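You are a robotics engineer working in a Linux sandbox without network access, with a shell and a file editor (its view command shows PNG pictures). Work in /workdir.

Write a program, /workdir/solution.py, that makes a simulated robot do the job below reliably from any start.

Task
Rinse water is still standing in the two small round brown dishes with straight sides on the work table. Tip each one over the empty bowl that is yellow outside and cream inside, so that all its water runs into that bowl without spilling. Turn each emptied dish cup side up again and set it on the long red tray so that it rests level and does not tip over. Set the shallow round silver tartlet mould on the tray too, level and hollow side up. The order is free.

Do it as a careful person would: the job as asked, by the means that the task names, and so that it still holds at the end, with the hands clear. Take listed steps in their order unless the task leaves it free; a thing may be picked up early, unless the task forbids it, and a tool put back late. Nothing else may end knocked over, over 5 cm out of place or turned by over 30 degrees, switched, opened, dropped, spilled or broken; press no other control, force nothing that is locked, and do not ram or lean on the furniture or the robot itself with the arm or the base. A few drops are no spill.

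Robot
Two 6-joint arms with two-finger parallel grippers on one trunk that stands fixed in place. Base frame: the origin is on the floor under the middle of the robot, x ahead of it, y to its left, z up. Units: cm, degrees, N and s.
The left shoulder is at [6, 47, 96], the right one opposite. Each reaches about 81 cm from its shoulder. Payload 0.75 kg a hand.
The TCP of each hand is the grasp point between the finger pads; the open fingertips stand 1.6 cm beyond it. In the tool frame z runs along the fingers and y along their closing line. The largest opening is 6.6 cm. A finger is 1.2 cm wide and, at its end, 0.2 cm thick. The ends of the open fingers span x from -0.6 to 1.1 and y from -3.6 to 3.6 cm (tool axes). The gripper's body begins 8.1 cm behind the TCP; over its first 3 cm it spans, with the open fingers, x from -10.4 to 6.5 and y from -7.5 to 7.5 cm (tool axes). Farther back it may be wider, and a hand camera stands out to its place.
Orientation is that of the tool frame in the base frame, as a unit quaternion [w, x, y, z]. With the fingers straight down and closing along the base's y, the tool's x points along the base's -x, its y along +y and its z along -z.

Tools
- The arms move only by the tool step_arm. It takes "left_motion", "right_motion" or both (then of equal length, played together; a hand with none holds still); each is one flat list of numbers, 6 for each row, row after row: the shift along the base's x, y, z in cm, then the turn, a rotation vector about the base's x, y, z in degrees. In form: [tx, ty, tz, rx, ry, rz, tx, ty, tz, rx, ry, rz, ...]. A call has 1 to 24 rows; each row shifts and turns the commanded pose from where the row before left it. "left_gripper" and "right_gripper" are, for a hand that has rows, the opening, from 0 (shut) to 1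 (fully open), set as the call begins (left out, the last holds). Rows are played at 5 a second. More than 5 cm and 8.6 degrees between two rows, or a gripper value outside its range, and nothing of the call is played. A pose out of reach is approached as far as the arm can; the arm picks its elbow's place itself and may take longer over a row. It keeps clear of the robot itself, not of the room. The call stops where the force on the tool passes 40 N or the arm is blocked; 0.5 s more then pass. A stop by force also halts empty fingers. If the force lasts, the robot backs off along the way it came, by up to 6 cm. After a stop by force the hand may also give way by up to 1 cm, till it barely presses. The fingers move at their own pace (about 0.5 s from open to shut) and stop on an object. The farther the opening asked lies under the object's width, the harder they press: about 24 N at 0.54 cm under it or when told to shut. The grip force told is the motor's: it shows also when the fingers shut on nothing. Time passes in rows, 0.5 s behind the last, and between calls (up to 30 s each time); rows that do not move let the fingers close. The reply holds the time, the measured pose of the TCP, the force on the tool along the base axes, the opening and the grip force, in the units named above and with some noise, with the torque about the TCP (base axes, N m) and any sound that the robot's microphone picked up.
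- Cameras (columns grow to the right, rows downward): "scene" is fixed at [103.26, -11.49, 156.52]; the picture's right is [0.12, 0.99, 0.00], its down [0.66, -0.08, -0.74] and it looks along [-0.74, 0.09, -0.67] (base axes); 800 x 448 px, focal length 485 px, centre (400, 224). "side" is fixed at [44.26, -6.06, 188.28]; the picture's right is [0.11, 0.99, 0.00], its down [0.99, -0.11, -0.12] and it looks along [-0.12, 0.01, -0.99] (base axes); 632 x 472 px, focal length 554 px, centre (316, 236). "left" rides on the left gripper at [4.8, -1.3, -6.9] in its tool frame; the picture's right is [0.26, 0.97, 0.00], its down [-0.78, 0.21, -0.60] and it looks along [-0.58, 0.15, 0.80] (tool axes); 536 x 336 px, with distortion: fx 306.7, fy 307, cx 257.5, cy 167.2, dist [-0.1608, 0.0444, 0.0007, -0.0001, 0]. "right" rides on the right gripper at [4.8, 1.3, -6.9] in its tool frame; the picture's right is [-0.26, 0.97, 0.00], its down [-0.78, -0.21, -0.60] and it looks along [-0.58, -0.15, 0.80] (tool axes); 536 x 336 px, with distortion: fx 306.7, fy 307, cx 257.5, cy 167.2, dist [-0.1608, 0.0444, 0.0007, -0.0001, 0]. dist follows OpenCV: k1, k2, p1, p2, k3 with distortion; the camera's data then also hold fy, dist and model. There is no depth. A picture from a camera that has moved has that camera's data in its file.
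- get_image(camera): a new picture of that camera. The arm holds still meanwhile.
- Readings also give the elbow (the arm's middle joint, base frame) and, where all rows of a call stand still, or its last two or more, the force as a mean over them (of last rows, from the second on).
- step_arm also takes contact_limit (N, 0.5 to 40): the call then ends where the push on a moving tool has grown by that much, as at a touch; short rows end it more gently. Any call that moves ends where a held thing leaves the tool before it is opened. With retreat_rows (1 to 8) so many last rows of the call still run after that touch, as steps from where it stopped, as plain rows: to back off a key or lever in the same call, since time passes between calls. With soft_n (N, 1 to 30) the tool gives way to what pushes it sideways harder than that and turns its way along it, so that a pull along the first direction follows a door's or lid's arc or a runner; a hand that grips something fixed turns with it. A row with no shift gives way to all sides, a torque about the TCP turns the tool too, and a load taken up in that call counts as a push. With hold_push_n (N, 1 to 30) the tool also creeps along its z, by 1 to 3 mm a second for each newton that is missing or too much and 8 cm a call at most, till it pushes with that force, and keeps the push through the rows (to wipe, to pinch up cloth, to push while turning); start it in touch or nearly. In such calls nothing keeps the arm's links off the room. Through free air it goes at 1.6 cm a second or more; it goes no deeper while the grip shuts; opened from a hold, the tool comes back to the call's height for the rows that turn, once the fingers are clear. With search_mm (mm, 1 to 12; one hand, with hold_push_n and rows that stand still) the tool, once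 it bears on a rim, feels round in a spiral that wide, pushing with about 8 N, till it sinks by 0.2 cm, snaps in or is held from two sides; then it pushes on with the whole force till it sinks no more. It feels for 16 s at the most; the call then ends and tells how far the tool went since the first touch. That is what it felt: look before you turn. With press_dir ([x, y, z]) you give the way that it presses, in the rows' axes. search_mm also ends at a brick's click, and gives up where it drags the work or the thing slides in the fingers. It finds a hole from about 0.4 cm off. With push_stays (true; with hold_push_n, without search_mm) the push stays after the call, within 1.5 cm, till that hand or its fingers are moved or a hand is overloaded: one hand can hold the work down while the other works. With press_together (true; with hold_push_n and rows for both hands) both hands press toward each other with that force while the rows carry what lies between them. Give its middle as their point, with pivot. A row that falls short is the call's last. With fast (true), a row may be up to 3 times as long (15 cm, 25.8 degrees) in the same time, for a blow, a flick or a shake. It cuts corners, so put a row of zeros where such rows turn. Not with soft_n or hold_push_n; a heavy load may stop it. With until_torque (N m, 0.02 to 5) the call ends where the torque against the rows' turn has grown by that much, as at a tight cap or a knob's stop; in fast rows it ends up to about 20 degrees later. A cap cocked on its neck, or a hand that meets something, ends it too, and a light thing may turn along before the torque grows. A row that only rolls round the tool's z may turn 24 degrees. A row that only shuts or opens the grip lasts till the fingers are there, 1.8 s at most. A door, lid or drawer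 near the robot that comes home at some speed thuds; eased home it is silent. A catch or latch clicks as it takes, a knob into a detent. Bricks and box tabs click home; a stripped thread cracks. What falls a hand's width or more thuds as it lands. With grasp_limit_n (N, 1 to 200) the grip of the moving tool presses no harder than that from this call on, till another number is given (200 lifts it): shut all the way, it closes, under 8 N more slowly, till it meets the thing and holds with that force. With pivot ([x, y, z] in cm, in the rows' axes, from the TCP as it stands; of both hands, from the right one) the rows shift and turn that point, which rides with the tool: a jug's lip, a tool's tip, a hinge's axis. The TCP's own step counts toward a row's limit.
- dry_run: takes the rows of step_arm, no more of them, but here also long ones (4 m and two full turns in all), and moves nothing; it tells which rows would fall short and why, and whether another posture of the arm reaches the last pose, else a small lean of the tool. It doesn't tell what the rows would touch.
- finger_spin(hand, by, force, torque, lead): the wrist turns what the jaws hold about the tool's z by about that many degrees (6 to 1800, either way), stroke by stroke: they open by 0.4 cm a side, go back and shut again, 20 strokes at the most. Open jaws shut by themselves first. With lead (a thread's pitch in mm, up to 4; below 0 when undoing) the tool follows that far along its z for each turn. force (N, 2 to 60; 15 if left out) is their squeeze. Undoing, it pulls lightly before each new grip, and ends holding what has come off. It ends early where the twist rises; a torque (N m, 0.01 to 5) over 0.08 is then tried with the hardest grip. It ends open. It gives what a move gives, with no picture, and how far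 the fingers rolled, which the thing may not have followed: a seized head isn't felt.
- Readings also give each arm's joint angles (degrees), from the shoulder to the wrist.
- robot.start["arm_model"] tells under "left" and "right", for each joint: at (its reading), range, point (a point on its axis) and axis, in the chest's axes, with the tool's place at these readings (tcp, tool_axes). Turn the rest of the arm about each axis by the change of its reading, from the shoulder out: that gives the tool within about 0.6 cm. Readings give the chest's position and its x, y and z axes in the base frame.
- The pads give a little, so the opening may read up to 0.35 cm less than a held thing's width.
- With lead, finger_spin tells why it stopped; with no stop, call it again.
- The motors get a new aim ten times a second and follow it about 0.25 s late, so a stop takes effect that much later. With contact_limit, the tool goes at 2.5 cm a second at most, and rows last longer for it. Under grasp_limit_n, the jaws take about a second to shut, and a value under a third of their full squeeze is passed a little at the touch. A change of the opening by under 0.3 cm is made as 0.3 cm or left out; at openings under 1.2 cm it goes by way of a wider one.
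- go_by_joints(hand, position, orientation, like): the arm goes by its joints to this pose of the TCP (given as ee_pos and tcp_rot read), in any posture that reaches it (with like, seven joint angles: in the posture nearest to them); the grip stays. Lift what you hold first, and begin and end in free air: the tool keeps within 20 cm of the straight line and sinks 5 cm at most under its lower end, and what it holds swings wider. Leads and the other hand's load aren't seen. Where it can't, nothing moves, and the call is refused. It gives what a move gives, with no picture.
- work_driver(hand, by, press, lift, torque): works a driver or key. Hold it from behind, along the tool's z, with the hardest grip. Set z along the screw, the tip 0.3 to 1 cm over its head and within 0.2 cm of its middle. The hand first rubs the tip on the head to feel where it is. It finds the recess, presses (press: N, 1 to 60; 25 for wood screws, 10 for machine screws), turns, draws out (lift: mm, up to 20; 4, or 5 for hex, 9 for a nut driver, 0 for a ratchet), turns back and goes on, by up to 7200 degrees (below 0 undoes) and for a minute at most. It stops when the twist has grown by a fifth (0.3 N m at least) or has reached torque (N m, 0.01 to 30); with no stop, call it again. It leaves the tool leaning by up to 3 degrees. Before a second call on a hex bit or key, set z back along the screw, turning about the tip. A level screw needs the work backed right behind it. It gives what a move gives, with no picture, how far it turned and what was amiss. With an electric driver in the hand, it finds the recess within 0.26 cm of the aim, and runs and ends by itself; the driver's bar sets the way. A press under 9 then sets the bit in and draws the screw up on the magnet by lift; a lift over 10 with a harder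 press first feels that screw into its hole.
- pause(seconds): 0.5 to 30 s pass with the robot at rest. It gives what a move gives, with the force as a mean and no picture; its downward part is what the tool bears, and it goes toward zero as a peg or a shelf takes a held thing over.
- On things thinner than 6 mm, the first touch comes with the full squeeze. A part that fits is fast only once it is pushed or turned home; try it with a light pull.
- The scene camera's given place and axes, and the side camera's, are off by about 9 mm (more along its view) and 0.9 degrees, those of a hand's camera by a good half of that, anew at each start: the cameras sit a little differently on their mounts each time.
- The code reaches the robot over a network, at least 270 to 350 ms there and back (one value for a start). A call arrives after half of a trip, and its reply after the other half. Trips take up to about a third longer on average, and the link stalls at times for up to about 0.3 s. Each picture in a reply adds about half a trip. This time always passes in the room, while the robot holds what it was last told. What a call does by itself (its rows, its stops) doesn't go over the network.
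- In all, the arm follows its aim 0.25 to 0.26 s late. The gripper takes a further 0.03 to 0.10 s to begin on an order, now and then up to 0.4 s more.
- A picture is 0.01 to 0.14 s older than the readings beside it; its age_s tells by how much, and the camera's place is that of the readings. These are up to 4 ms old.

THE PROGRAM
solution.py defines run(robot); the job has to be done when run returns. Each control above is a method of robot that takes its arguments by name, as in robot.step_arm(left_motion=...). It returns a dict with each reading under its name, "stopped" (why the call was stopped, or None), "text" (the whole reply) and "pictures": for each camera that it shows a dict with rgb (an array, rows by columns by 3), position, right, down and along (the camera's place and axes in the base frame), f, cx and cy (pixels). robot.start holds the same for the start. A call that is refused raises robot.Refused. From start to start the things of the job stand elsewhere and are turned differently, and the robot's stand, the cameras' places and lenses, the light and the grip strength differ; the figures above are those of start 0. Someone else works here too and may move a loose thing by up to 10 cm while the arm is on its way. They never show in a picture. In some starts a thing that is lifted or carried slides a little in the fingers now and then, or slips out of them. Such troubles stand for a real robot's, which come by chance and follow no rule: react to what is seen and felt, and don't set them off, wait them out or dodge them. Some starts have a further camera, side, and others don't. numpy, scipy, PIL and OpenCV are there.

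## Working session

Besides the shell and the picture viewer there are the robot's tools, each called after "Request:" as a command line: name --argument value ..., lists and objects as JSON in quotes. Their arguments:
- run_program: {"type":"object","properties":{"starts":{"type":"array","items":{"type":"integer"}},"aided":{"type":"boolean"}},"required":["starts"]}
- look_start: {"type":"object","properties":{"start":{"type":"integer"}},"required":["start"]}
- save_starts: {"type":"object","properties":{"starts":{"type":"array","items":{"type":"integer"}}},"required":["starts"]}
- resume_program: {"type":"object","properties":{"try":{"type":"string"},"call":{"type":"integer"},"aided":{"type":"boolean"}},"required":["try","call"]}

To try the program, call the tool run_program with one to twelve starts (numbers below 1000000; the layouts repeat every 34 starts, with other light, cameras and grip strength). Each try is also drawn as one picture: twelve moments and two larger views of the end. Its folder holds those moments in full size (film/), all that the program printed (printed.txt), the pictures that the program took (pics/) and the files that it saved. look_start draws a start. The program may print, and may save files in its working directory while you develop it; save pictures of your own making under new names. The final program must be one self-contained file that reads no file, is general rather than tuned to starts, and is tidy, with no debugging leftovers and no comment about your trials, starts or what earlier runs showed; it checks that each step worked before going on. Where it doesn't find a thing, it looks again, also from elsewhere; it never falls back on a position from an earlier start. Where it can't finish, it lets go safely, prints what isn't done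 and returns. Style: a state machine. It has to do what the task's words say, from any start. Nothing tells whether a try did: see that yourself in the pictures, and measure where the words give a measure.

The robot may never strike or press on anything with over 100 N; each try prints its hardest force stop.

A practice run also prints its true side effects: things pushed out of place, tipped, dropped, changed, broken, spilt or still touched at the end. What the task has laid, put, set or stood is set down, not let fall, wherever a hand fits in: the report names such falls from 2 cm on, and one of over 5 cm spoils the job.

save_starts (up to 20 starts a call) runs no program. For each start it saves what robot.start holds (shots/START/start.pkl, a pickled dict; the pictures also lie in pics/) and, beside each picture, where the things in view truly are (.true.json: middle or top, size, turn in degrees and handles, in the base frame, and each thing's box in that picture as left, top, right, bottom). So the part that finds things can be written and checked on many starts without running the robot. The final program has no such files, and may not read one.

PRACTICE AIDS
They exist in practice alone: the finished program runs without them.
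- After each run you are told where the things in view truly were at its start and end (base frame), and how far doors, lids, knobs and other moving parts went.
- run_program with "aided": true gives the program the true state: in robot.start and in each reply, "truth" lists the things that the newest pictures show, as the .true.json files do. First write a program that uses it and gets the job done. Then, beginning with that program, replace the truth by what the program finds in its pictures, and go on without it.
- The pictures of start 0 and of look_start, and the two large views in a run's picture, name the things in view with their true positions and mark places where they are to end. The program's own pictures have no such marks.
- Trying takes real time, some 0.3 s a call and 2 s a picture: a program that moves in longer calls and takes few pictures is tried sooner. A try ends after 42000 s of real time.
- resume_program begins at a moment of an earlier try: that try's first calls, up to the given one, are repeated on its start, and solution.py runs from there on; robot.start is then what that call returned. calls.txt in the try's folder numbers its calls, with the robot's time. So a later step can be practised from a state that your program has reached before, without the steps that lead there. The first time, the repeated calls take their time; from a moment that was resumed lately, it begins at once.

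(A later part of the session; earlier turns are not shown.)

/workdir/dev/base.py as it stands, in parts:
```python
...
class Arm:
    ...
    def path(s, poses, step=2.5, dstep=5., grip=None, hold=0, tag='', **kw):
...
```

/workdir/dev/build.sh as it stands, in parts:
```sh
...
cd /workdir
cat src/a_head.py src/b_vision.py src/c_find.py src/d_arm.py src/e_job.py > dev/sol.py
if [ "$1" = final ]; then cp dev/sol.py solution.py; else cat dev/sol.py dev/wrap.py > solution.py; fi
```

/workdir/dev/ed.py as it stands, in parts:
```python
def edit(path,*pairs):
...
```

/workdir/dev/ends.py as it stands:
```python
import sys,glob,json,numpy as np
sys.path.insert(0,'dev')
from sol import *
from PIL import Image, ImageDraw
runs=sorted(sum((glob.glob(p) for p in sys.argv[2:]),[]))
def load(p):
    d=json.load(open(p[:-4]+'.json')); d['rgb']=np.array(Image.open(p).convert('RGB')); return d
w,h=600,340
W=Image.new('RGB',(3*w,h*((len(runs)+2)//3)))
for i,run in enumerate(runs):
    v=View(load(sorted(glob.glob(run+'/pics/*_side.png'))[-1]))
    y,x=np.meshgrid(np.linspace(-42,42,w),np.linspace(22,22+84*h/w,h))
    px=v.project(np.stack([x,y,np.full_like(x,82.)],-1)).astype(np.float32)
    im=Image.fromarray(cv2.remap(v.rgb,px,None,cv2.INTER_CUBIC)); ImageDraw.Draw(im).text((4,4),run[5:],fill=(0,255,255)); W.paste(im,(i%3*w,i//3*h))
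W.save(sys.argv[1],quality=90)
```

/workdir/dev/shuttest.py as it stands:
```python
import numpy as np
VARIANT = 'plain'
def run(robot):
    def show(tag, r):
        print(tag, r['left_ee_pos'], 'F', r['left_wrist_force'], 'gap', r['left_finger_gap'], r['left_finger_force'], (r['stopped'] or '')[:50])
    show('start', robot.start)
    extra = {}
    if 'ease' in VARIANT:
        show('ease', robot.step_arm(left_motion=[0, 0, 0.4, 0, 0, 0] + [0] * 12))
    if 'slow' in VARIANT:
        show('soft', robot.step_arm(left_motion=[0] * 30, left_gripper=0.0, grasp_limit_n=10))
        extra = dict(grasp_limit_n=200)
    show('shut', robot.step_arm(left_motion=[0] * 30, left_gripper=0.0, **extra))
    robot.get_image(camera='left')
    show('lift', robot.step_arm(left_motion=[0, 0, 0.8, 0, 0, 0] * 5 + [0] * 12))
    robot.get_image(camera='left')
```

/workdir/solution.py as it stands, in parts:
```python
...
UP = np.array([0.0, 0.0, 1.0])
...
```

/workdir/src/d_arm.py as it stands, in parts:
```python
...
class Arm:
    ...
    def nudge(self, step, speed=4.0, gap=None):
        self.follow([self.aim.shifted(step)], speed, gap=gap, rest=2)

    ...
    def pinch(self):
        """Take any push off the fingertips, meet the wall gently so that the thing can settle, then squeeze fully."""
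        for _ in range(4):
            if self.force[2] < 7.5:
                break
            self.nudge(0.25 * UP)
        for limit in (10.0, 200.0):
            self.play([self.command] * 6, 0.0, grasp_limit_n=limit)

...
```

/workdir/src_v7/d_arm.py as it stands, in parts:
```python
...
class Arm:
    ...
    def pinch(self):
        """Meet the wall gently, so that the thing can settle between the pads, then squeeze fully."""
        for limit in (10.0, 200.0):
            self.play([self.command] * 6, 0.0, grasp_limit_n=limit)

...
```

Request:
resume_program --try "026_start614" --call 17

```text
start 614: the program ran to its end; ended at 36 s after 5 calls; force stops 1, the hardest at 57 N; side effects: tartlet is still touched; picture: runs/027_start614/film.png
truly, at the start (base frame, cm): ramekin middle [37.1, 13.7, 82.1], turned -57.0 degrees; yellow prep bowl middle [35.4, -7.4, 83.1], turned -95.0 degrees; serving tray middle [54.0, -1.5, 81.4], turned 180.0 degrees; ramekin middle [33.7, -33.3, 82.1], turned -179.0 degrees; tartlet mould middle [36.4, 36.7, 81.0], turned -139.0 degrees
truly, at the end (base frame, cm): ramekin middle [37.1, 13.7, 82.1], turned -57.0 degrees; yellow prep bowl middle [35.4, -7.4, 83.1], turned -95.0 degrees; serving tray middle [54.0, -1.5, 81.4], turned 180.0 degrees; ramekin middle [33.7, -33.3, 82.1], turned -179.0 degrees; tartlet mould middle [35.5, 37.2, 84.4], turned -140.0 degrees; pepper mill middle [65.0, 43.0, 86.2], turned -90.0 degrees; pepper mill crank middle [65.0, 41.6, 95.5], turned to -0.0 degrees (shut 0.0, open 360.0); cherry stoner middle [70.0, 21.0, 86.2], turned -90.0 degrees; cherry stoner plunger middle [71.0, 21.0, 96.8], slid to -0.0 (shut 0.0, open 3.4)
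truly, parts that move: pepper mill crank turns from 0 (shut) to 360 (open) degrees: -0 at the start, -0 to -0 on the way, -0 at the end; cherry stoner plunger slides from 0 (shut) to 34 (open) mm: -0 at the start, -0 to -0 on the way, -0 at the end
start [33.9, 39.74, 82.04] F [-10.6, 8.2, 24.1] gap 2.09 1.6 
soft [33.77, 39.95, 81.81] F [-3.8, 0.8, 1.6] gap 0.91 0.1 stopped in row 1 (left hand): the force on the too
shut [33.87, 39.85, 81.91] F [2.9, 0.4, 2.4] gap 0.6 23.9 
lift [33.24, 39.97, 85.07] F [-0.6, -0.8, -12.1] gap 0.6 23.7
```

```bash
cd /workdir; sed "s/VARIANT = 'plain'/VARIANT = 'ease slow'/" dev/shuttest.py > solution.py
```

```text
(no output)
```

Request:
resume_program --try "026_start614" --call 17

```text
start 614: the program ran to its end; ended at 38 s after 6 calls; force stops 0; side effects: tartlet is still touched; picture: runs/028_start614/film.png
truly, at the start (base frame, cm): ramekin middle [37.1, 13.7, 82.1], turned -57.0 degrees; yellow prep bowl middle [35.4, -7.4, 83.1], turned -95.0 degrees; serving tray middle [54.0, -1.5, 81.4], turned 180.0 degrees; ramekin middle [33.7, -33.3, 82.1], turned -179.0 degrees; tartlet mould middle [36.4, 36.7, 81.0], turned -139.0 degrees
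truly, at the end (base frame, cm): ramekin middle [37.1, 13.7, 82.1], turned -57.0 degrees; yellow prep bowl middle [35.4, -7.4, 83.1], turned -95.0 degrees; serving tray middle [54.0, -1.5, 81.4], turned 180.0 degrees; ramekin middle [33.7, -33.3, 82.1], turned -179.0 degrees; tartlet mould middle [35.5, 37.0, 84.2], turned -140.0 degrees; pepper mill middle [65.0, 43.0, 86.2], turned -90.0 degrees; pepper mill crank middle [65.0, 41.6, 95.5], turned to -0.0 degrees (shut 0.0, open 360.0); cherry stoner middle [70.0, 21.0, 86.2], turned -90.0 degrees; cherry stoner plunger middle [71.0, 21.0, 96.8], slid to -0.0 (shut 0.0, open 3.4)
truly, parts that move: pepper mill crank turns from 0 (shut) to 360 (open) degrees: -0 at the start, -0 to -0 on the way, -0 at the end; cherry stoner plunger slides from 0 (shut) to 34 (open) mm: -0 at the start, -0 to -0 on the way, -0 at the end
start [33.9, 39.74, 82.04] F [-10.6, 8.2, 24.1] gap 2.09 1.6 
ease [33.85, 39.83, 82.0] F [-6.0, 2.0, 7.0] gap 1.92 0.1 
soft [33.93, 39.85, 82.04] F [0.2, 0.0, 1.8] gap 0.6 9.8 
shut [33.92, 39.87, 82.03] F [-3.9, -0.6, 2.7] gap 0.6 24.1 
lift [33.16, 39.95, 85.06] F [-0.3, -1.1, -12.4] gap 0.6 24.3
```

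```bash
cd /workdir; cp dev/final_v7.py solution.py
```

```text
(no output)
```

```bash
cd /workdir; export OMP_NUM_THREADS=1 OPENBLAS_NUM_THREADS=1; cmp solution.py dev/final_v7.py && echo "solution.py is v7"; diff -r src src_v7 && echo "src is v7"; python3 - <<'E'
import sys; sys.path.insert(0,'dev')
from ed import edit
edit('src/d_arm.py',
'''        """Meet the wall gently, so that the thing can settle between the pads, then squeeze fully."""
''','''        """Take any push off the fingertips, meet the wall gently so that the thing can settle, then squeeze fully."""
        for _ in range(4):
            if self.force[2] < 7.5:
                break
            self.nudge(0.25 * UP)
''')
E
sh dev/build.sh final; diff solution.py dev/final_v7.py; timeout 500 python3 dev/mock.py "{'stop':1,'move':1,'slide':1}" 'range(0,34)' | cut -d' ' -f2 | sort | uniq -c; cp solution.py dev/final_v8.py; rm -rf src_v8; cp -r src src_v8
```

```text
solution.py is v7
src is v7
667,671c667
<         """Take any push off the fingertips, meet the wall gently so that the thing can settle, then squeeze fully."""
<         for _ in range(4):
<             if self.force[2] < 7.5:
<                 break
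<             self.nudge(0.25 * UP)
---
>         """Meet the wall gently, so that the thing can settle between the pads, then squeeze fully."""
     34 OK
```

Request:
run_program --starts '[624,625,626,627,628,629,630,631,632,633,634,635]' --aided false

```text
start 624: the program ran to its end; ended at 272 s after 156 calls; force stops 0; side effects: none; picture: runs/029_start624/film.png
truly, at the start (base frame, cm): ramekin middle [36.0, 17.3, 82.1], turned 24.0 degrees; yellow prep bowl middle [35.5, 0.6, 83.1], turned 178.0 degrees; serving tray middle [54.0, -1.5, 81.4], turned -180.0 degrees; ramekin middle [34.0, -17.8, 82.1], turned 30.0 degrees; tartlet mould middle [48.0, 31.8, 81.0], turned -113.0 degrees; cherry stoner plunger middle [71.0, 21.0, 96.8], slid to -0.0 (shut 0.0, open 3.4); pepper mill crank middle [65.0, 41.6, 95.5], turned to -0.0 degrees (shut 0.0, open 360.0)
truly, at the end (base frame, cm): ramekin middle [52.8, 4.1, 82.5], turned -11.0 degrees; yellow prep bowl middle [35.5, 0.6, 83.1], turned 178.0 degrees; serving tray middle [53.7, -1.2, 81.4], turned -179.0 degrees; ramekin middle [53.4, -8.4, 82.5], turned 40.0 degrees; tartlet mould middle [52.8, 16.6, 81.4], turned -140.0 degrees
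truly, parts that move: cherry stoner plunger slides from 0 (shut) to 34 (open) mm: -0 at the start, -0 to -0 on the way, -0 at the end; pepper mill crank turns from 0 (shut) to 360 (open) degrees: -0 at the start, -0 to -0 on the way, -0 at the end; dial turns from 0 (shut) to 355 (open) degrees: 0 at the start, 0 to 0 on the way, 0 at the end; nutcracker lever turns from 0 (shut) to 75 (open) degrees: -0 at the start, -0 to -0 on the way, -0 at the end
line_up: the mould has left its place
Done: both dishes are emptied and on the tray with the mould.

start 625: the program ran to its end; ended at 265 s after 145 calls; force stops 0; side effects: none; picture: runs/029_start625/film.png
truly, at the start (base frame, cm): ramekin middle [35.1, 21.5, 82.1], turned -174.0 degrees; yellow prep bowl middle [35.9, -2.1, 83.1], turned 95.0 degrees; serving tray middle [54.0, -1.5, 81.4], turned 180.0 degrees; ramekin middle [39.4, -33.8, 82.1], turned -170.0 degrees; tartlet mould middle [45.1, 39.3, 81.0], turned -173.0 degrees; cherry stoner plunger middle [71.0, 21.0, 96.8], slid to -0.0 (shut 0.0, open 3.4); pepper mill crank middle [65.0, 41.6, 95.5], turned to -0.0 degrees (shut 0.0, open 360.0)
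truly, at the end (base frame, cm): ramekin middle [53.4, 3.9, 82.5], turned 153.0 degrees; yellow prep bowl middle [35.9, -2.1, 83.1], turned 95.0 degrees; serving tray middle [54.0, -1.4, 81.4], turned -180.0 degrees; ramekin middle [53.2, -8.5, 82.5], turned -126.0 degrees; tartlet mould middle [52.1, 15.4, 81.4], turned -176.0 degrees
truly, parts that move: cherry stoner plunger slides from 0 (shut) to 34 (open) mm: -0 at the start, -0 to -0 on the way, -0 at the end; pepper mill crank turns from 0 (shut) to 360 (open) degrees: -0 at the start, -0 to -0 on the way, -0 at the end; dial turns from 0 (shut) to 355 (open) degrees: 0 at the start, 0 to 0 on the way, 0 at the end; nutcracker lever turns from 0 (shut) to 75 (open) degrees: -0 at the start, -0 to -0 on the way, -0 at the end
Done: both dishes are emptied and on the tray with the mould.

start 626: the program ran to its end; ended at 408 s after 231 calls; force stops 0; side effects: none; picture: runs/029_start626/film.png
truly, at the start (base frame, cm): ramekin middle [35.3, 28.9, 82.1], turned -107.0 degrees; yellow prep bowl middle [36.0, 0.0, 83.1], turned 90.0 degrees; serving tray middle [54.0, 3.5, 81.4], turned -180.0 degrees; ramekin middle [42.9, -29.9, 82.1], turned 144.0 degrees; tartlet mould middle [47.6, 42.8, 81.0], turned -39.0 degrees; cherry stoner plunger middle [71.0, 26.0, 96.8], slid to -0.0 (shut 0.0, open 3.4)
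truly, at the end (base frame, cm): ramekin middle [54.6, 9.7, 82.5], turned -152.0 degrees; yellow prep bowl middle [36.0, 0.0, 83.1], turned 90.0 degrees; serving tray middle [53.9, 3.6, 81.4], turned -180.0 degrees; ramekin middle [54.7, -3.9, 82.5], turned 106.0 degrees; tartlet mould middle [53.9, 21.8, 81.4], turned -80.0 degrees
truly, parts that move: cherry stoner plunger slides from 0 (shut) to 34 (open) mm: -0 at the start, -0 to -0 on the way, -0 at the end; pepper mill crank turns from 0 (shut) to 360 (open) degrees: -0 at the start, -0 to -0 on the way, -0 at the end; salad spinner basket turns from 0 (shut) to 360 (open) degrees: -0 at the start, -0 to -0 on the way, -0 at the end; dial turns from 0 (shut) to 355 (open) degrees: 0 at the start, 0 to 0 on the way, 0 at the end; nutcracker lever turns from 0 (shut) to 75 (open) degrees: -0 at the start, -0 to -0 on the way, -0 at the end; coffee mill crank turns from 0 (shut) to 360 (open) degrees: -0 at the start, -0 to -0 on the way, -0 at the end
line_up: the mould has left its place
lift: the dish has slid to the fingertips
over_bowl: the dish has slid to the fingertips
Done: both dishes are emptied and on the tray with the mould.

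start 627: the program ran to its end; ended at 255 s after 138 calls; force stops 0; side effects: none; picture: runs/029_start627/film.png
truly, at the start (base frame, cm): ramekin middle [34.2, 12.5, 82.1], turned -74.0 degrees; yellow prep bowl middle [36.0, -5.0, 83.1], turned 90.0 degrees; serving tray middle [54.0, -1.5, 81.4], turned 180.0 degrees; ramekin middle [45.7, -33.5, 82.1], turned 153.0 degrees; tartlet mould middle [49.4, 32.6, 81.0], turned 44.0 degrees; cherry stoner plunger middle [71.0, 21.0, 96.8], slid to -0.0 (shut 0.0, open 3.4); pepper mill crank middle [65.0, 41.6, 95.5], turned to -0.0 degrees (shut 0.0, open 360.0)
truly, at the end (base frame, cm): ramekin middle [54.0, -8.2, 82.5], turned -104.0 degrees; yellow prep bowl middle [36.0, -5.0, 83.1], turned 90.0 degrees; serving tray middle [54.0, -1.5, 81.4], turned -180.0 degrees; ramekin middle [54.7, -19.3, 82.5], turned 141.0 degrees; tartlet mould middle [53.7, 16.4, 81.4], turned 0.0 degrees
truly, parts that move: cherry stoner plunger slides from 0 (shut) to 34 (open) mm: -0 at the start, -0 to -0 on the way, -0 at the end; pepper mill crank turns from 0 (shut) to 360 (open) degrees: -0 at the start, -0 to -0 on the way, -0 at the end; dial turns from 0 (shut) to 355 (open) degrees: 0 at the start, 0 to 0 on the way, 0 at the end; nutcracker lever turns from 0 (shut) to 75 (open) degrees: -0 at the start, -0 to -0 on the way, -0 at the end
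Done: both dishes are emptied and on the tray with the mould.

start 628: the program ran to its end; ended at 257 s after 147 calls; force stops 0; side effects: none; picture: runs/029_start628/film.png
truly, at the start (base frame, cm): ramekin middle [33.6, 19.9, 82.1], turned -16.0 degrees; yellow prep bowl middle [36.0, -5.0, 83.1], turned 90.0 degrees; serving tray middle [54.0, -1.5, 81.4], turned 180.0 degrees; ramekin middle [36.2, -28.2, 82.1], turned -93.0 degrees; tartlet mould middle [50.7, 40.8, 81.0], turned 147.0 degrees
truly, at the end (base frame, cm): ramekin middle [52.7, 3.0, 82.5], turned -49.0 degrees; yellow prep bowl middle [36.0, -5.0, 83.1], turned 90.0 degrees; serving tray middle [53.9, -1.4, 81.4], turned -180.0 degrees; ramekin middle [53.1, -8.3, 82.5], turned -64.0 degrees; tartlet mould middle [52.7, 16.0, 81.4], turned 98.0 degrees
truly, parts that move: pepper mill crank turns from 0 (shut) to 360 (open) degrees: -0 at the start, -0 to -0 on the way, -0 at the end; cherry stoner plunger slides from 0 (shut) to 34 (open) mm: -0 at the start, -0 to -0 on the way, -0 at the end; salad spinner lid crank turns from 0 (shut) to 360 (open) degrees: 0 at the start, 0 to 0 on the way, 0 at the end; salad spinner basket turns from 0 (shut) to 360 (open) degrees: -0 at the start, -0 to -0 on the way, -0 at the end; dial turns from 0 (shut) to 355 (open) degrees: 0 at the start, 0 to 0 on the way, 0 at the end; nutcracker lever turns from 0 (shut) to 75 (open) degrees: -0 at the start, -0 to -0 on the way, -0 at the end
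Done: both dishes are emptied and on the tray with the mould.

start 629: the program ran to its end; ended at 312 s after 173 calls; force stops 0; side effects: none; picture: runs/029_start629/film.png
truly, at the start (base frame, cm): ramekin middle [33.5, 17.6, 82.1], turned 174.0 degrees; yellow prep bowl middle [36.0, 0.0, 83.1], turned 90.0 degrees; serving tray middle [54.0, 3.5, 81.4], turned 180.0 degrees; ramekin middle [35.6, -31.1, 82.1], turned -34.0 degrees; tartlet mould middle [41.2, 38.8, 81.0], turned 3.0 degrees
truly, at the end (base frame, cm): ramekin middle [54.2, 8.8, 82.5], turned 144.0 degrees; yellow prep bowl middle [36.0, 0.0, 83.1], turned 90.0 degrees; serving tray middle [54.0, 3.5, 81.4], turned 180.0 degrees; ramekin middle [54.0, -4.6, 82.5], turned 24.0 degrees; tartlet mould middle [53.1, 21.4, 81.4], turned 5.0 degrees
truly, parts that move: pepper mill crank turns from 0 (shut) to 360 (open) degrees: -0 at the start, -0 to -0 on the way, -0 at the end; cherry stoner plunger slides from 0 (shut) to 34 (open) mm: -0 at the start, -0 to -0 on the way, -0 at the end; dial turns from 0 (shut) to 355 (open) degrees: 0 at the start, 0 to 0 on the way, 0 at the end; nutcracker lever turns from 0 (shut) to 75 (open) degrees: -0 at the start, -0 to -0 on the way, -0 at the end
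lift: the dish has slid to the fingertips
Done: both dishes are emptied and on the tray with the mould.

start 630: the program ran to its end; ended at 263 s after 140 calls; force stops 0; side effects: none; picture: runs/029_start630/film.png
truly, at the start (base frame, cm): ramekin middle [37.8, 11.7, 82.1], turned 155.0 degrees; yellow prep bowl middle [36.0, -5.0, 83.1], turned 90.0 degrees; serving tray middle [54.0, -1.5, 81.4], turned 180.0 degrees; ramekin middle [37.2, -29.6, 82.1], turned 162.0 degrees; tartlet mould middle [39.2, 42.1, 81.0], turned -55.0 degrees; cherry stoner plunger middle [71.0, 21.0, 96.8], slid to -0.0 (shut 0.0, open 3.4)
truly, at the end (base frame, cm): ramekin middle [53.1, -7.9, 82.5], turned 129.0 degrees; yellow prep bowl middle [36.0, -5.0, 83.1], turned 90.0 degrees; serving tray middle [54.0, -1.5, 81.4], turned -180.0 degrees; ramekin middle [53.5, -18.9, 82.5], turned -164.0 degrees; tartlet mould middle [52.8, 16.1, 81.4], turned -59.0 degrees
truly, parts that move: cherry stoner plunger slides from 0 (shut) to 34 (open) mm: -0 at the start, -0 to -0 on the way, -0 at the end; pepper mill crank turns from 0 (shut) to 360 (open) degrees: -0 at the start, -0 to -0 on the way, -0 at the end; dial turns from 0 (shut) to 355 (open) degrees: 0 at the start, 0 to 0 on the way, 0 at the end; nutcracker lever turns from 0 (shut) to 75 (open) degrees: -0 at the start, -0 to -0 on the way, -0 at the end
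Done: both dishes are emptied and on the tray with the mould.

start 631: the program ran to its end; ended at 260 s after 145 calls; force stops 0; side effects: none; picture: runs/029_start631/film.png
truly, at the start (base frame, cm): ramekin middle [35.7, 15.3, 82.1], turned 57.0 degrees; yellow prep bowl middle [35.4, -11.0, 83.1], turned -174.0 degrees; serving tray middle [54.0, -1.5, 81.4], turned 180.0 degrees; ramekin middle [35.1, -37.8, 82.1], turned 105.0 degrees; tartlet mould middle [42.4, 33.2, 81.0], turned -8.0 degrees
truly, at the end (base frame, cm): ramekin middle [52.3, -8.2, 82.5], turned 8.0 degrees; yellow prep bowl middle [35.4, -11.0, 83.1], turned -174.0 degrees; serving tray middle [54.0, -1.5, 81.4], turned -180.0 degrees; ramekin middle [53.1, -18.7, 82.5], turned 79.0 degrees; tartlet mould middle [52.8, 15.8, 81.4], turned -58.0 degrees
truly, parts that move: pepper mill crank turns from 0 (shut) to 360 (open) degrees: -0 at the start, -0 to -0 on the way, -0 at the end; cherry stoner plunger slides from 0 (shut) to 34 (open) mm: -0 at the start, -0 to -0 on the way, -0 at the end; dial turns from 0 (shut) to 355 (open) degrees: 0 at the start, 0 to 0 on the way, 0 at the end; nutcracker lever turns from 0 (shut) to 75 (open) degrees: -0 at the start, -0 to -0 on the way, -0 at the end
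Done: both dishes are emptied and on the tray with the mould.

start 632: the program ran to its end; ended at 266 s after 143 calls; force stops 0; side effects: none; picture: runs/029_start632/film.png
truly, at the start (base frame, cm): ramekin middle [36.8, 16.7, 82.1], turned 101.0 degrees; yellow prep bowl middle [35.8, -1.8, 83.1], turned -176.0 degrees; serving tray middle [54.0, -1.5, 81.4], turned -180.0 degrees; ramekin middle [34.1, -18.7, 82.1], turned 20.0 degrees; tartlet mould middle [55.6, 30.9, 81.0], turned 39.0 degrees; cherry stoner plunger middle [71.0, 21.0, 96.8], slid to -0.0 (shut 0.0, open 3.4); pepper mill crank middle [65.0, 41.6, 95.5], turned to -0.0 degrees (shut 0.0, open 360.0)
truly, at the end (base frame, cm): ramekin middle [53.7, 4.8, 82.5], turned 66.0 degrees; yellow prep bowl middle [35.8, -1.8, 83.1], turned -176.0 degrees; serving tray middle [54.0, -1.5, 81.4], turned -180.0 degrees; ramekin middle [54.3, -8.9, 82.5], turned 44.0 degrees; tartlet mould middle [52.1, 17.5, 81.4], turned 59.0 degrees
truly, parts that move: cherry stoner plunger slides from 0 (shut) to 34 (open) mm: -0 at the start, -0 to -0 on the way, -0 at the end; pepper mill crank turns from 0 (shut) to 360 (open) degrees: -0 at the start, -0 to -0 on the way, -0 at the end; dial turns from 0 (shut) to 355 (open) degrees: 0 at the start, 0 to 0 on the way, 0 at the end; salad spinner basket turns from 0 (shut) to 360 (open) degrees: -0 at the start, -0 to -0 on the way, -0 at the end; nutcracker lever turns from 0 (shut) to 75 (open) degrees: -0 at the start, -0 to -0 on the way, -0 at the end
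Done: both dishes are emptied and on the tray with the mould.

start 633: the program ran to its end; ended at 287 s after 157 calls; force stops 0; side effects: none; picture: runs/029_start633/film.png
truly, at the start (base frame, cm): ramekin middle [35.1, 13.2, 82.1], turned -176.0 degrees; yellow prep bowl middle [36.0, -5.0, 83.1], turned 90.0 degrees; serving tray middle [54.0, -1.5, 81.4], turned 180.0 degrees; ramekin middle [39.6, -38.4, 82.1], turned -50.0 degrees; tartlet mould middle [54.6, 33.5, 81.0], turned 61.0 degrees
truly, at the end (base frame, cm): ramekin middle [54.8, 4.8, 82.5], turned 154.0 degrees; yellow prep bowl middle [36.0, -5.0, 83.1], turned 90.0 degrees; serving tray middle [54.0, -1.5, 81.4], turned 180.0 degrees; ramekin middle [53.9, -8.8, 82.5], turned 0.0 degrees; tartlet mould middle [52.5, 16.9, 81.4], turned 2.0 degrees
truly, parts that move: pepper mill crank turns from 0 (shut) to 360 (open) degrees: -0 at the start, -0 to -0 on the way, -0 at the end; cherry stoner plunger slides from 0 (shut) to 34 (open) mm: -0 at the start, -0 to -0 on the way, -0 at the end; dial turns from 0 (shut) to 355 (open) degrees: 0 at the start, 0 to 0 on the way, 0 at the end; nutcracker lever turns from 0 (shut) to 75 (open) degrees: -0 at the start, -0 to -0 on the way, -0 at the end
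line_up: the mould has left its place
Done: both dishes are emptied and on the tray with the mould.

start 634: the program ran to its end; ended at 243 s after 136 calls; force stops 0; side effects: none; picture: runs/029_start634/film.png
truly, at the start (base frame, cm): ramekin middle [35.9, 13.1, 82.1], turned -125.0 degrees; yellow prep bowl middle [35.5, -4.5, 83.1], turned -85.0 degrees; serving tray middle [54.0, -1.5, 81.4], turned 180.0 degrees; ramekin middle [33.9, -27.1, 82.1], turned 160.0 degrees; tartlet mould middle [54.0, 34.3, 81.0], turned 99.0 degrees
truly, at the end (base frame, cm): ramekin middle [53.2, 5.1, 82.5], turned -151.0 degrees; yellow prep bowl middle [35.5, -4.5, 83.1], turned -85.0 degrees; serving tray middle [54.0, -1.5, 81.4], turned 180.0 degrees; ramekin middle [53.3, -8.4, 82.5], turned -163.0 degrees; tartlet mould middle [53.6, 16.8, 81.4], turned 108.0 degrees
truly, parts that move: pepper mill crank turns from 0 (shut) to 360 (open) degrees: -0 at the start, -0 to -0 on the way, -0 at the end; cherry stoner plunger slides from 0 (shut) to 34 (open) mm: -0 at the start, -0 to -0 on the way, -0 at the end; dial turns from 0 (shut) to 355 (open) degrees: 0 at the start, 0 to 0 on the way, 0 at the end; nutcracker lever turns from 0 (shut) to 75 (open) degrees: -0 at the start, -0 to -0 on the way, -0 at the end
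Done: both dishes are emptied and on the tray with the mould.

start 635: the program ran to its end; ended at 268 s after 143 calls; force stops 0; side effects: none; picture: runs/029_start635/film.png
truly, at the start (base frame, cm): ramekin middle [36.4, 21.5, 82.1], turned -123.0 degrees; yellow prep bowl middle [36.0, -5.0, 83.1], turned 90.0 degrees; serving tray middle [54.0, -1.5, 81.4], turned -180.0 degrees; ramekin middle [37.3, -29.3, 82.1], turned 48.0 degrees; tartlet mould middle [42.6, 36.5, 81.0], turned -130.0 degrees
truly, at the end (base frame, cm): ramekin middle [53.6, 3.5, 82.5], turned -164.0 degrees; yellow prep bowl middle [36.0, -5.0, 83.1], turned 90.0 degrees; serving tray middle [54.0, -1.5, 81.4], turned -180.0 degrees; ramekin middle [53.9, -9.2, 82.5], turned 97.0 degrees; tartlet mould middle [52.6, 15.8, 81.4], turned -113.0 degrees
truly, parts that move: pepper mill crank turns from 0 (shut) to 360 (open) degrees: -0 at the start, -0 to -0 on the way, -0 at the end; cherry stoner plunger slides from 0 (shut) to 34 (open) mm: -0 at the start, -0 to -0 on the way, -0 at the end; dial turns from 0 (shut) to 355 (open) degrees: 0 at the start, 0 to 0 on the way, 0 at the end; nutcracker lever turns from 0 (shut) to 75 (open) degrees: -0 at the start, -0 to -0 on the way, -0 at the end
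Done: both dishes are emptied and on the tray with the mould.
```

```bash
cd /workdir; export OMP_NUM_THREADS=1; python3 dev/ends.py view/b.jpg 'runs/029*'
```

```text
(no output)
```

View /workdir/view/b.jpg

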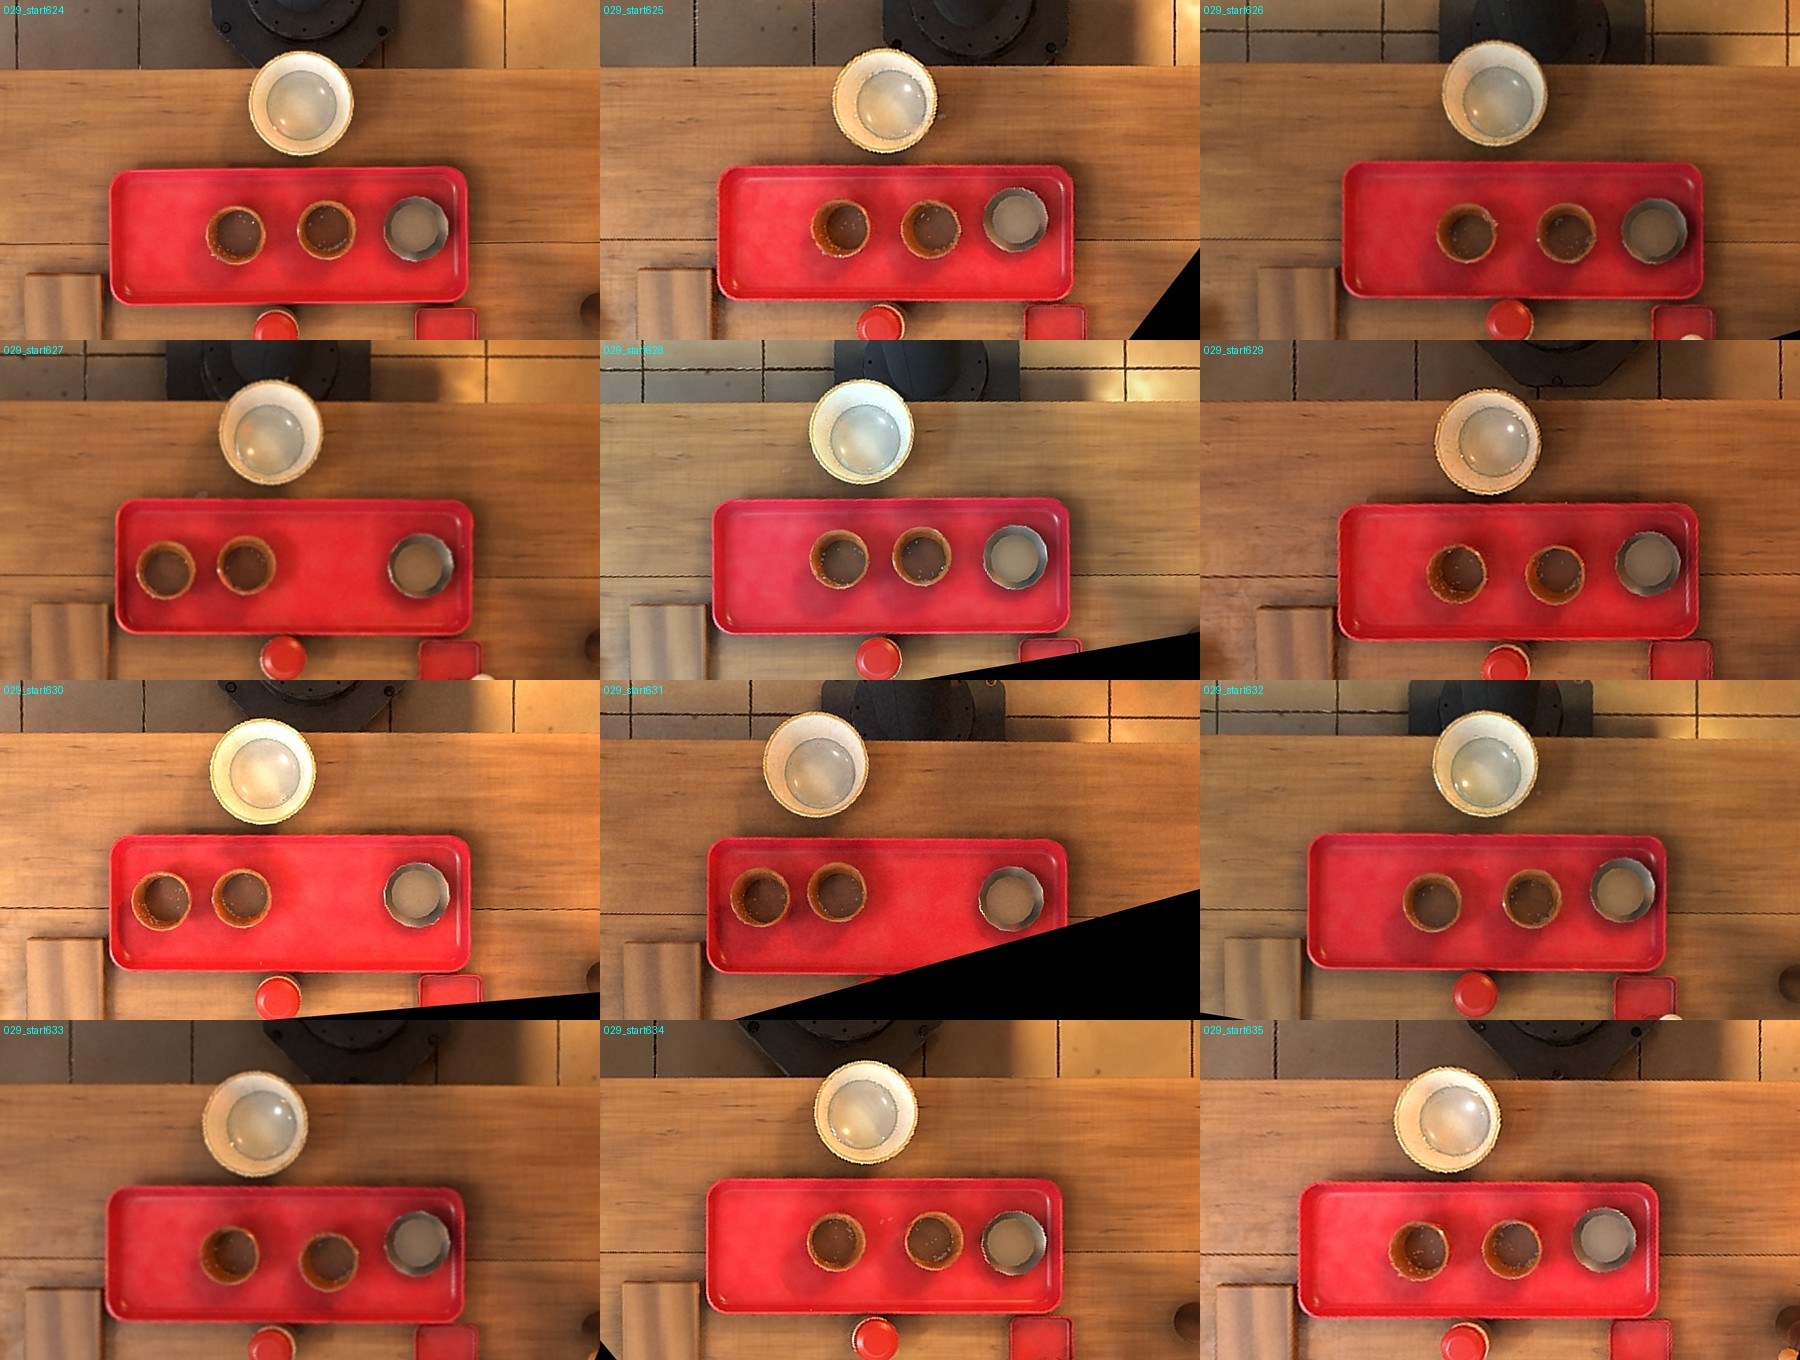

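Request:
run_program --starts '[636,637,638,639,640,641,642,643,644,645,646]' --aided false

```text
start 636: the program ran to its end; ended at 249 s after 139 calls; force stops 0; side effects: none; picture: runs/030_start636/film.png
truly, at the start (base frame, cm): ramekin middle [34.2, 9.8, 82.1], turned 122.0 degrees; yellow prep bowl middle [35.6, -5.4, 83.1], turned -90.0 degrees; serving tray middle [54.0, -1.5, 81.4], turned 180.0 degrees; ramekin middle [48.6, -33.8, 82.1], turned -62.0 degrees; tartlet mould middle [41.3, 35.1, 81.0], turned -48.0 degrees
truly, at the end (base frame, cm): ramekin middle [54.4, -8.7, 82.5], turned 110.0 degrees; yellow prep bowl middle [35.6, -5.4, 83.1], turned -90.0 degrees; serving tray middle [54.0, -1.5, 81.4], turned -180.0 degrees; ramekin middle [53.6, -19.6, 82.5], turned -72.0 degrees; tartlet mould middle [53.3, 15.8, 81.4], turned -97.0 degrees
truly, parts that move: pepper mill crank turns from 0 (shut) to 360 (open) degrees: -0 at the start, -0 to -0 on the way, -0 at the end; cherry stoner plunger slides from 0 (shut) to 34 (open) mm: -0 at the start, -0 to -0 on the way, -0 at the end; dial turns from 0 (shut) to 355 (open) degrees: 0 at the start, 0 to 0 on the way, 0 at the end; nutcracker lever turns from 0 (shut) to 75 (open) degrees: -0 at the start, -0 to -0 on the way, -0 at the end
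Done: both dishes are emptied and on the tray with the mould.

start 637: the program ran to its end; ended at 261 s after 145 calls; force stops 0; side effects: none; picture: runs/030_start637/film.png
truly, at the start (base frame, cm): ramekin middle [35.6, 16.6, 82.1], turned 152.0 degrees; yellow prep bowl middle [36.0, -5.0, 83.1], turned 90.0 degrees; serving tray middle [54.0, -1.5, 81.4], turned -180.0 degrees; ramekin middle [38.1, -32.2, 82.1], turned -107.0 degrees; tartlet mould middle [43.3, 32.9, 81.0], turned -70.0 degrees
truly, at the end (base frame, cm): ramekin middle [53.5, 4.9, 82.5], turned 121.0 degrees; yellow prep bowl middle [36.0, -5.0, 83.1], turned 90.0 degrees; serving tray middle [54.0, -1.5, 81.4], turned -180.0 degrees; ramekin middle [53.5, -8.9, 82.5], turned -61.0 degrees; tartlet mould middle [56.0, 14.3, 81.4], turned -57.0 degrees
truly, parts that move: pepper mill crank turns from 0 (shut) to 360 (open) degrees: -0 at the start, -0 to -0 on the way, -0 at the end; cherry stoner plunger slides from 0 (shut) to 34 (open) mm: -0 at the start, -0 to -0 on the way, -0 at the end; dial turns from 0 (shut) to 355 (open) degrees: 0 at the start, 0 to 0 on the way, 0 at the end; nutcracker lever turns from 0 (shut) to 75 (open) degrees: -0 at the start, -0 to -0 on the way, -0 at the end
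Done: both dishes are emptied and on the tray with the mould.

start 638: the program ran to its end; ended at 266 s after 153 calls; force stops 0; side effects: none; picture: runs/030_start638/film.png
truly, at the start (base frame, cm): ramekin middle [35.5, 17.4, 82.1], turned 33.0 degrees; yellow prep bowl middle [36.0, -5.0, 83.1], turned 90.0 degrees; serving tray middle [54.0, -1.5, 81.4], turned 180.0 degrees; ramekin middle [33.4, -30.9, 82.1], turned -97.0 degrees; tartlet mould middle [37.2, 33.5, 81.0], turned -152.0 degrees; cherry stoner plunger middle [71.0, 21.0, 96.8], slid to -0.0 (shut 0.0, open 3.4)
truly, at the end (base frame, cm): ramekin middle [53.9, 5.4, 82.5], turned 0.0 degrees; yellow prep bowl middle [36.0, -5.0, 83.1], turned 90.0 degrees; serving tray middle [53.9, -1.3, 81.4], turned -180.0 degrees; ramekin middle [54.3, -9.8, 82.5], turned -59.0 degrees; tartlet mould middle [53.6, 17.7, 81.4], turned 170.0 degrees
truly, parts that move: cherry stoner plunger slides from 0 (shut) to 34 (open) mm: -0 at the start, -0 to -0 on the way, -0 at the end; pepper mill crank turns from 0 (shut) to 360 (open) degrees: -0 at the start, -0 to -0 on the way, -0 at the end; dial turns from 0 (shut) to 355 (open) degrees: 0 at the start, 0 to 0 on the way, 0 at the end; nutcracker lever turns from 0 (shut) to 75 (open) degrees: -0 at the start, -0 to -0 on the way, -0 at the end
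Done: both dishes are emptied and on the tray with the mould.

start 639: the program ran to its end; ended at 332 s after 180 calls; force stops 0; side effects: none; picture: runs/030_start639/film.png
truly, at the start (base frame, cm): ramekin middle [34.7, 12.3, 82.1], turned 19.0 degrees; yellow prep bowl middle [36.0, -5.0, 83.1], turned 90.0 degrees; serving tray middle [54.0, -1.5, 81.4], turned 180.0 degrees; ramekin middle [46.1, -35.3, 82.1], turned 53.0 degrees; tartlet mould middle [44.8, 32.7, 81.0], turned 75.0 degrees
truly, at the end (base frame, cm): ramekin middle [53.8, 3.8, 82.5], turned -24.0 degrees; yellow prep bowl middle [36.0, -5.0, 83.1], turned 90.0 degrees; serving tray middle [53.9, -1.3, 81.4], turned -180.0 degrees; ramekin middle [54.3, -9.8, 82.5], turned 47.0 degrees; tartlet mould middle [54.4, 15.8, 81.4], turned 30.0 degrees
truly, parts that move: pepper mill crank turns from 0 (shut) to 360 (open) degrees: -0 at the start, -0 to -0 on the way, -0 at the end; cherry stoner plunger slides from 0 (shut) to 34 (open) mm: -0 at the start, -0 to -0 on the way, -0 at the end; dial turns from 0 (shut) to 355 (open) degrees: 0 at the start, 0 to 0 on the way, 0 at the end; coffee mill crank turns from 0 (shut) to 360 (open) degrees: -0 at the start, -0 to -0 on the way, -0 at the end; nutcracker lever turns from 0 (shut) to 75 (open) degrees: -0 at the start, -0 to -0 on the way, -0 at the end
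lift: the dish has slid to the fingertips
Done: both dishes are emptied and on the tray with the mould.

start 640: the program ran to its end; ended at 244 s after 135 calls; force stops 0; side effects: none; picture: runs/030_start640/film.png
truly, at the start (base frame, cm): ramekin middle [36.4, 9.2, 82.1], turned 49.0 degrees; yellow prep bowl middle [36.0, -5.0, 83.1], turned 90.0 degrees; serving tray middle [54.0, -1.5, 81.4], turned 180.0 degrees; ramekin middle [33.2, -28.1, 82.1], turned 177.0 degrees; tartlet mould middle [49.6, 36.2, 81.0], turned 4.0 degrees; cherry stoner plunger middle [71.0, 21.0, 96.8], slid to -0.0 (shut 0.0, open 3.4)
truly, at the end (base frame, cm): ramekin middle [53.9, -7.7, 82.5], turned 42.0 degrees; yellow prep bowl middle [36.0, -5.0, 83.1], turned 90.0 degrees; serving tray middle [54.0, -1.5, 81.4], turned -180.0 degrees; ramekin middle [54.3, -19.0, 82.5], turned -162.0 degrees; tartlet mould middle [52.6, 15.7, 81.4], turned 0.0 degrees
truly, parts that move: cherry stoner plunger slides from 0 (shut) to 34 (open) mm: -0 at the start, -0 to -0 on the way, -0 at the end; pepper mill crank turns from 0 (shut) to 360 (open) degrees: -0 at the start, -0 to -0 on the way, -0 at the end; dial turns from 0 (shut) to 355 (open) degrees: 0 at the start, 0 to 0 on the way, 0 at the end; nutcracker lever turns from 0 (shut) to 75 (open) degrees: -0 at the start, -0 to -0 on the way, -0 at the end
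Done: both dishes are emptied and on the tray with the mould.

start 641: the program ran to its end; ended at 266 s after 145 calls; force stops 0; side effects: none; picture: runs/030_start641/film.png
truly, at the start (base frame, cm): ramekin middle [33.9, 19.0, 82.1], turned -173.0 degrees; yellow prep bowl middle [35.0, -1.7, 83.1], turned 180.0 degrees; serving tray middle [54.0, -1.5, 81.4], turned -180.0 degrees; ramekin middle [38.3, -32.6, 82.1], turned 1.0 degrees; tartlet mould middle [48.9, 34.8, 81.0], turned -2.0 degrees
truly, at the end (base frame, cm): ramekin middle [53.9, 4.1, 82.5], turned 156.0 degrees; yellow prep bowl middle [35.0, -1.7, 83.1], turned 180.0 degrees; serving tray middle [53.9, -1.4, 81.4], turned -180.0 degrees; ramekin middle [54.1, -9.5, 82.5], turned 50.0 degrees; tartlet mould middle [53.2, 16.0, 81.4], turned -49.0 degrees
truly, parts that move: pepper mill crank turns from 0 (shut) to 360 (open) degrees: -0 at the start, -0 to -0 on the way, -0 at the end; cherry stoner plunger slides from 0 (shut) to 34 (open) mm: -0 at the start, -0 to -0 on the way, -0 at the end; dial turns from 0 (shut) to 355 (open) degrees: 0 at the start, 0 to 0 on the way, 0 at the end; nutcracker lever turns from 0 (shut) to 75 (open) degrees: -0 at the start, -0 to -0 on the way, -0 at the end
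Done: both dishes are emptied and on the tray with the mould.

start 642: the program ran to its end; ended at 263 s after 147 calls; force stops 0; side effects: none; picture: runs/030_start642/film.png
truly, at the start (base frame, cm): ramekin middle [35.5, 24.0, 82.1], turned 13.0 degrees; yellow prep bowl middle [36.0, 0.0, 83.1], turned 90.0 degrees; serving tray middle [54.0, 3.5, 81.4], turned -180.0 degrees; ramekin middle [42.4, -31.5, 82.1], turned -101.0 degrees; tartlet mould middle [45.8, 45.9, 81.0], turned -25.0 degrees; cherry stoner plunger middle [71.0, 26.0, 96.8], slid to -0.0 (shut 0.0, open 3.4)
truly, at the end (base frame, cm): ramekin middle [53.5, 9.5, 82.5], turned -28.0 degrees; yellow prep bowl middle [36.0, 0.0, 83.1], turned 90.0 degrees; serving tray middle [54.0, 3.5, 81.4], turned -180.0 degrees; ramekin middle [53.7, -10.4, 82.5], turned -60.0 degrees; tartlet mould middle [53.9, 22.0, 81.4], turned -12.0 degrees
truly, parts that move: cherry stoner plunger slides from 0 (shut) to 34 (open) mm: -0 at the start, -0 to -0 on the way, -0 at the end; pepper mill crank turns from 0 (shut) to 360 (open) degrees: -0 at the start, -0 to -0 on the way, -0 at the end; dial turns from 0 (shut) to 355 (open) degrees: 0 at the start, 0 to 0 on the way, 0 at the end; nutcracker lever turns from 0 (shut) to 75 (open) degrees: -0 at the start, -0 to -0 on the way, -0 at the end
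Done: both dishes are emptied and on the tray with the mould.

start 643: the program ran to its end; ended at 270 s after 154 calls; force stops 0; side effects: none; picture: runs/030_start643/film.png
truly, at the start (base frame, cm): ramekin middle [42.0, 18.1, 82.1], turned 63.0 degrees; yellow prep bowl middle [41.0, 0.0, 83.1], turned 90.0 degrees; serving tray middle [59.0, 3.5, 81.4], turned 180.0 degrees; ramekin middle [42.4, -32.3, 82.1], turned 94.0 degrees; tartlet mould middle [54.5, 44.4, 81.0], turned 171.0 degrees
truly, at the end (base frame, cm): ramekin middle [59.2, 9.5, 82.5], turned 33.0 degrees; yellow prep bowl middle [41.0, 0.0, 83.1], turned 90.0 degrees; serving tray middle [59.0, 3.5, 81.4], turned -180.0 degrees; ramekin middle [59.4, -11.2, 82.5], turned 156.0 degrees; tartlet mould middle [58.5, 20.5, 81.4], turned -179.0 degrees
truly, parts that move: pepper mill crank turns from 0 (shut) to 360 (open) degrees: -0 at the start, -0 to -0 on the way, -0 at the end; cherry stoner plunger slides from 0 (shut) to 34 (open) mm: -0 at the start, -0 to -0 on the way, -0 at the end; dial turns from 0 (shut) to 355 (open) degrees: 0 at the start, 0 to 0 on the way, 0 at the end; nutcracker lever turns from 0 (shut) to 75 (open) degrees: -0 at the start, -0 to -0 on the way, -0 at the end
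Done: both dishes are emptied and on the tray with the mould.

start 644: the program ran to its end; ended at 257 s after 140 calls; force stops 0; side effects: none; picture: runs/030_start644/film.png
truly, at the start (base frame, cm): ramekin middle [38.4, 13.4, 82.1], turned 79.0 degrees; yellow prep bowl middle [36.0, -5.0, 83.1], turned 90.0 degrees; serving tray middle [54.0, -1.5, 81.4], turned -180.0 degrees; ramekin middle [33.7, -23.0, 82.1], turned 99.0 degrees; tartlet mould middle [35.0, 34.0, 81.0], turned 32.0 degrees
truly, at the end (base frame, cm): ramekin middle [53.7, 4.6, 82.5], turned 57.0 degrees; yellow prep bowl middle [36.0, -5.0, 83.1], turned 90.0 degrees; serving tray middle [54.0, -1.5, 81.4], turned -180.0 degrees; ramekin middle [53.9, -9.3, 82.5], turned 130.0 degrees; tartlet mould middle [53.9, 17.4, 81.4], turned 64.0 degrees
truly, parts that move: pepper mill crank turns from 0 (shut) to 360 (open) degrees: -0 at the start, -0 to -0 on the way, -0 at the end; cherry stoner plunger slides from 0 (shut) to 34 (open) mm: -0 at the start, -0 to -0 on the way, -0 at the end; dial turns from 0 (shut) to 355 (open) degrees: 0 at the start, 0 to 0 on the way, 0 at the end; nutcracker lever turns from 0 (shut) to 75 (open) degrees: -0 at the start, -0 to -0 on the way, -0 at the end
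Done: both dishes are emptied and on the tray with the mould.

start 645: the program ran to its end; ended at 259 s after 144 calls; force stops 0; side effects: none; picture: runs/030_start645/film.png
truly, at the start (base frame, cm): ramekin middle [41.9, 17.1, 82.1], turned -77.0 degrees; yellow prep bowl middle [41.0, 0.0, 83.1], turned 90.0 degrees; serving tray middle [59.0, 3.5, 81.4], turned -180.0 degrees; ramekin middle [43.5, -19.5, 82.1], turned 179.0 degrees; tartlet mould middle [42.2, 30.5, 81.0], turned 180.0 degrees
truly, at the end (base frame, cm): ramekin middle [58.5, 9.6, 82.5], turned -110.0 degrees; yellow prep bowl middle [41.0, 0.0, 83.1], turned 90.0 degrees; serving tray middle [58.8, 3.7, 81.4], turned -180.0 degrees; ramekin middle [59.3, -10.6, 82.5], turned 151.0 degrees; tartlet mould middle [58.3, 21.2, 81.4], turned -145.0 degrees
truly, parts that move: pepper mill crank turns from 0 (shut) to 360 (open) degrees: -0 at the start, -0 to -0 on the way, -0 at the end; cherry stoner plunger slides from 0 (shut) to 34 (open) mm: -0 at the start, -0 to -0 on the way, -0 at the end; dial turns from 0 (shut) to 355 (open) degrees: 0 at the start, 0 to 0 on the way, 0 at the end; nutcracker lever turns from 0 (shut) to 75 (open) degrees: -0 at the start, -0 to -0 on the way, -0 at the end
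Done: both dishes are emptied and on the tray with the mould.

start 646: the program ran to its end; ended at 258 s after 144 calls; force stops 0; side effects: none; picture: runs/030_start646/film.png
truly, at the start (base frame, cm): ramekin middle [36.7, 16.4, 82.1], turned 91.0 degrees; yellow prep bowl middle [36.0, 0.0, 83.1], turned 90.0 degrees; serving tray middle [54.0, 3.5, 81.4], turned 180.0 degrees; ramekin middle [43.9, -30.7, 82.1], turned -96.0 degrees; tartlet mould middle [36.9, 31.3, 81.0], turned -76.0 degrees; cherry stoner plunger middle [71.0, 26.0, 96.8], slid to -0.0 (shut 0.0, open 3.4)
truly, at the end (base frame, cm): ramekin middle [54.0, 8.0, 82.5], turned 76.0 degrees; yellow prep bowl middle [36.0, 0.0, 83.1], turned 90.0 degrees; serving tray middle [54.0, 3.5, 81.4], turned -180.0 degrees; ramekin middle [54.1, -9.8, 82.5], turned -62.0 degrees; tartlet mould middle [53.0, 20.7, 81.4], turned -49.0 degrees
truly, parts that move: cherry stoner plunger slides from 0 (shut) to 34 (open) mm: -0 at the start, -0 to -0 on the way, -0 at the end; pepper mill crank turns from 0 (shut) to 360 (open) degrees: -0 at the start, -0 to -0 on the way, -0 at the end; dial turns from 0 (shut) to 355 (open) degrees: 0 at the start, 0 to 0 on the way, 0 at the end; nutcracker lever turns from 0 (shut) to 75 (open) degrees: -0 at the start, -0 to -0 on the way, -0 at the end
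Done: both dishes are emptied and on the tray with the mould.
```

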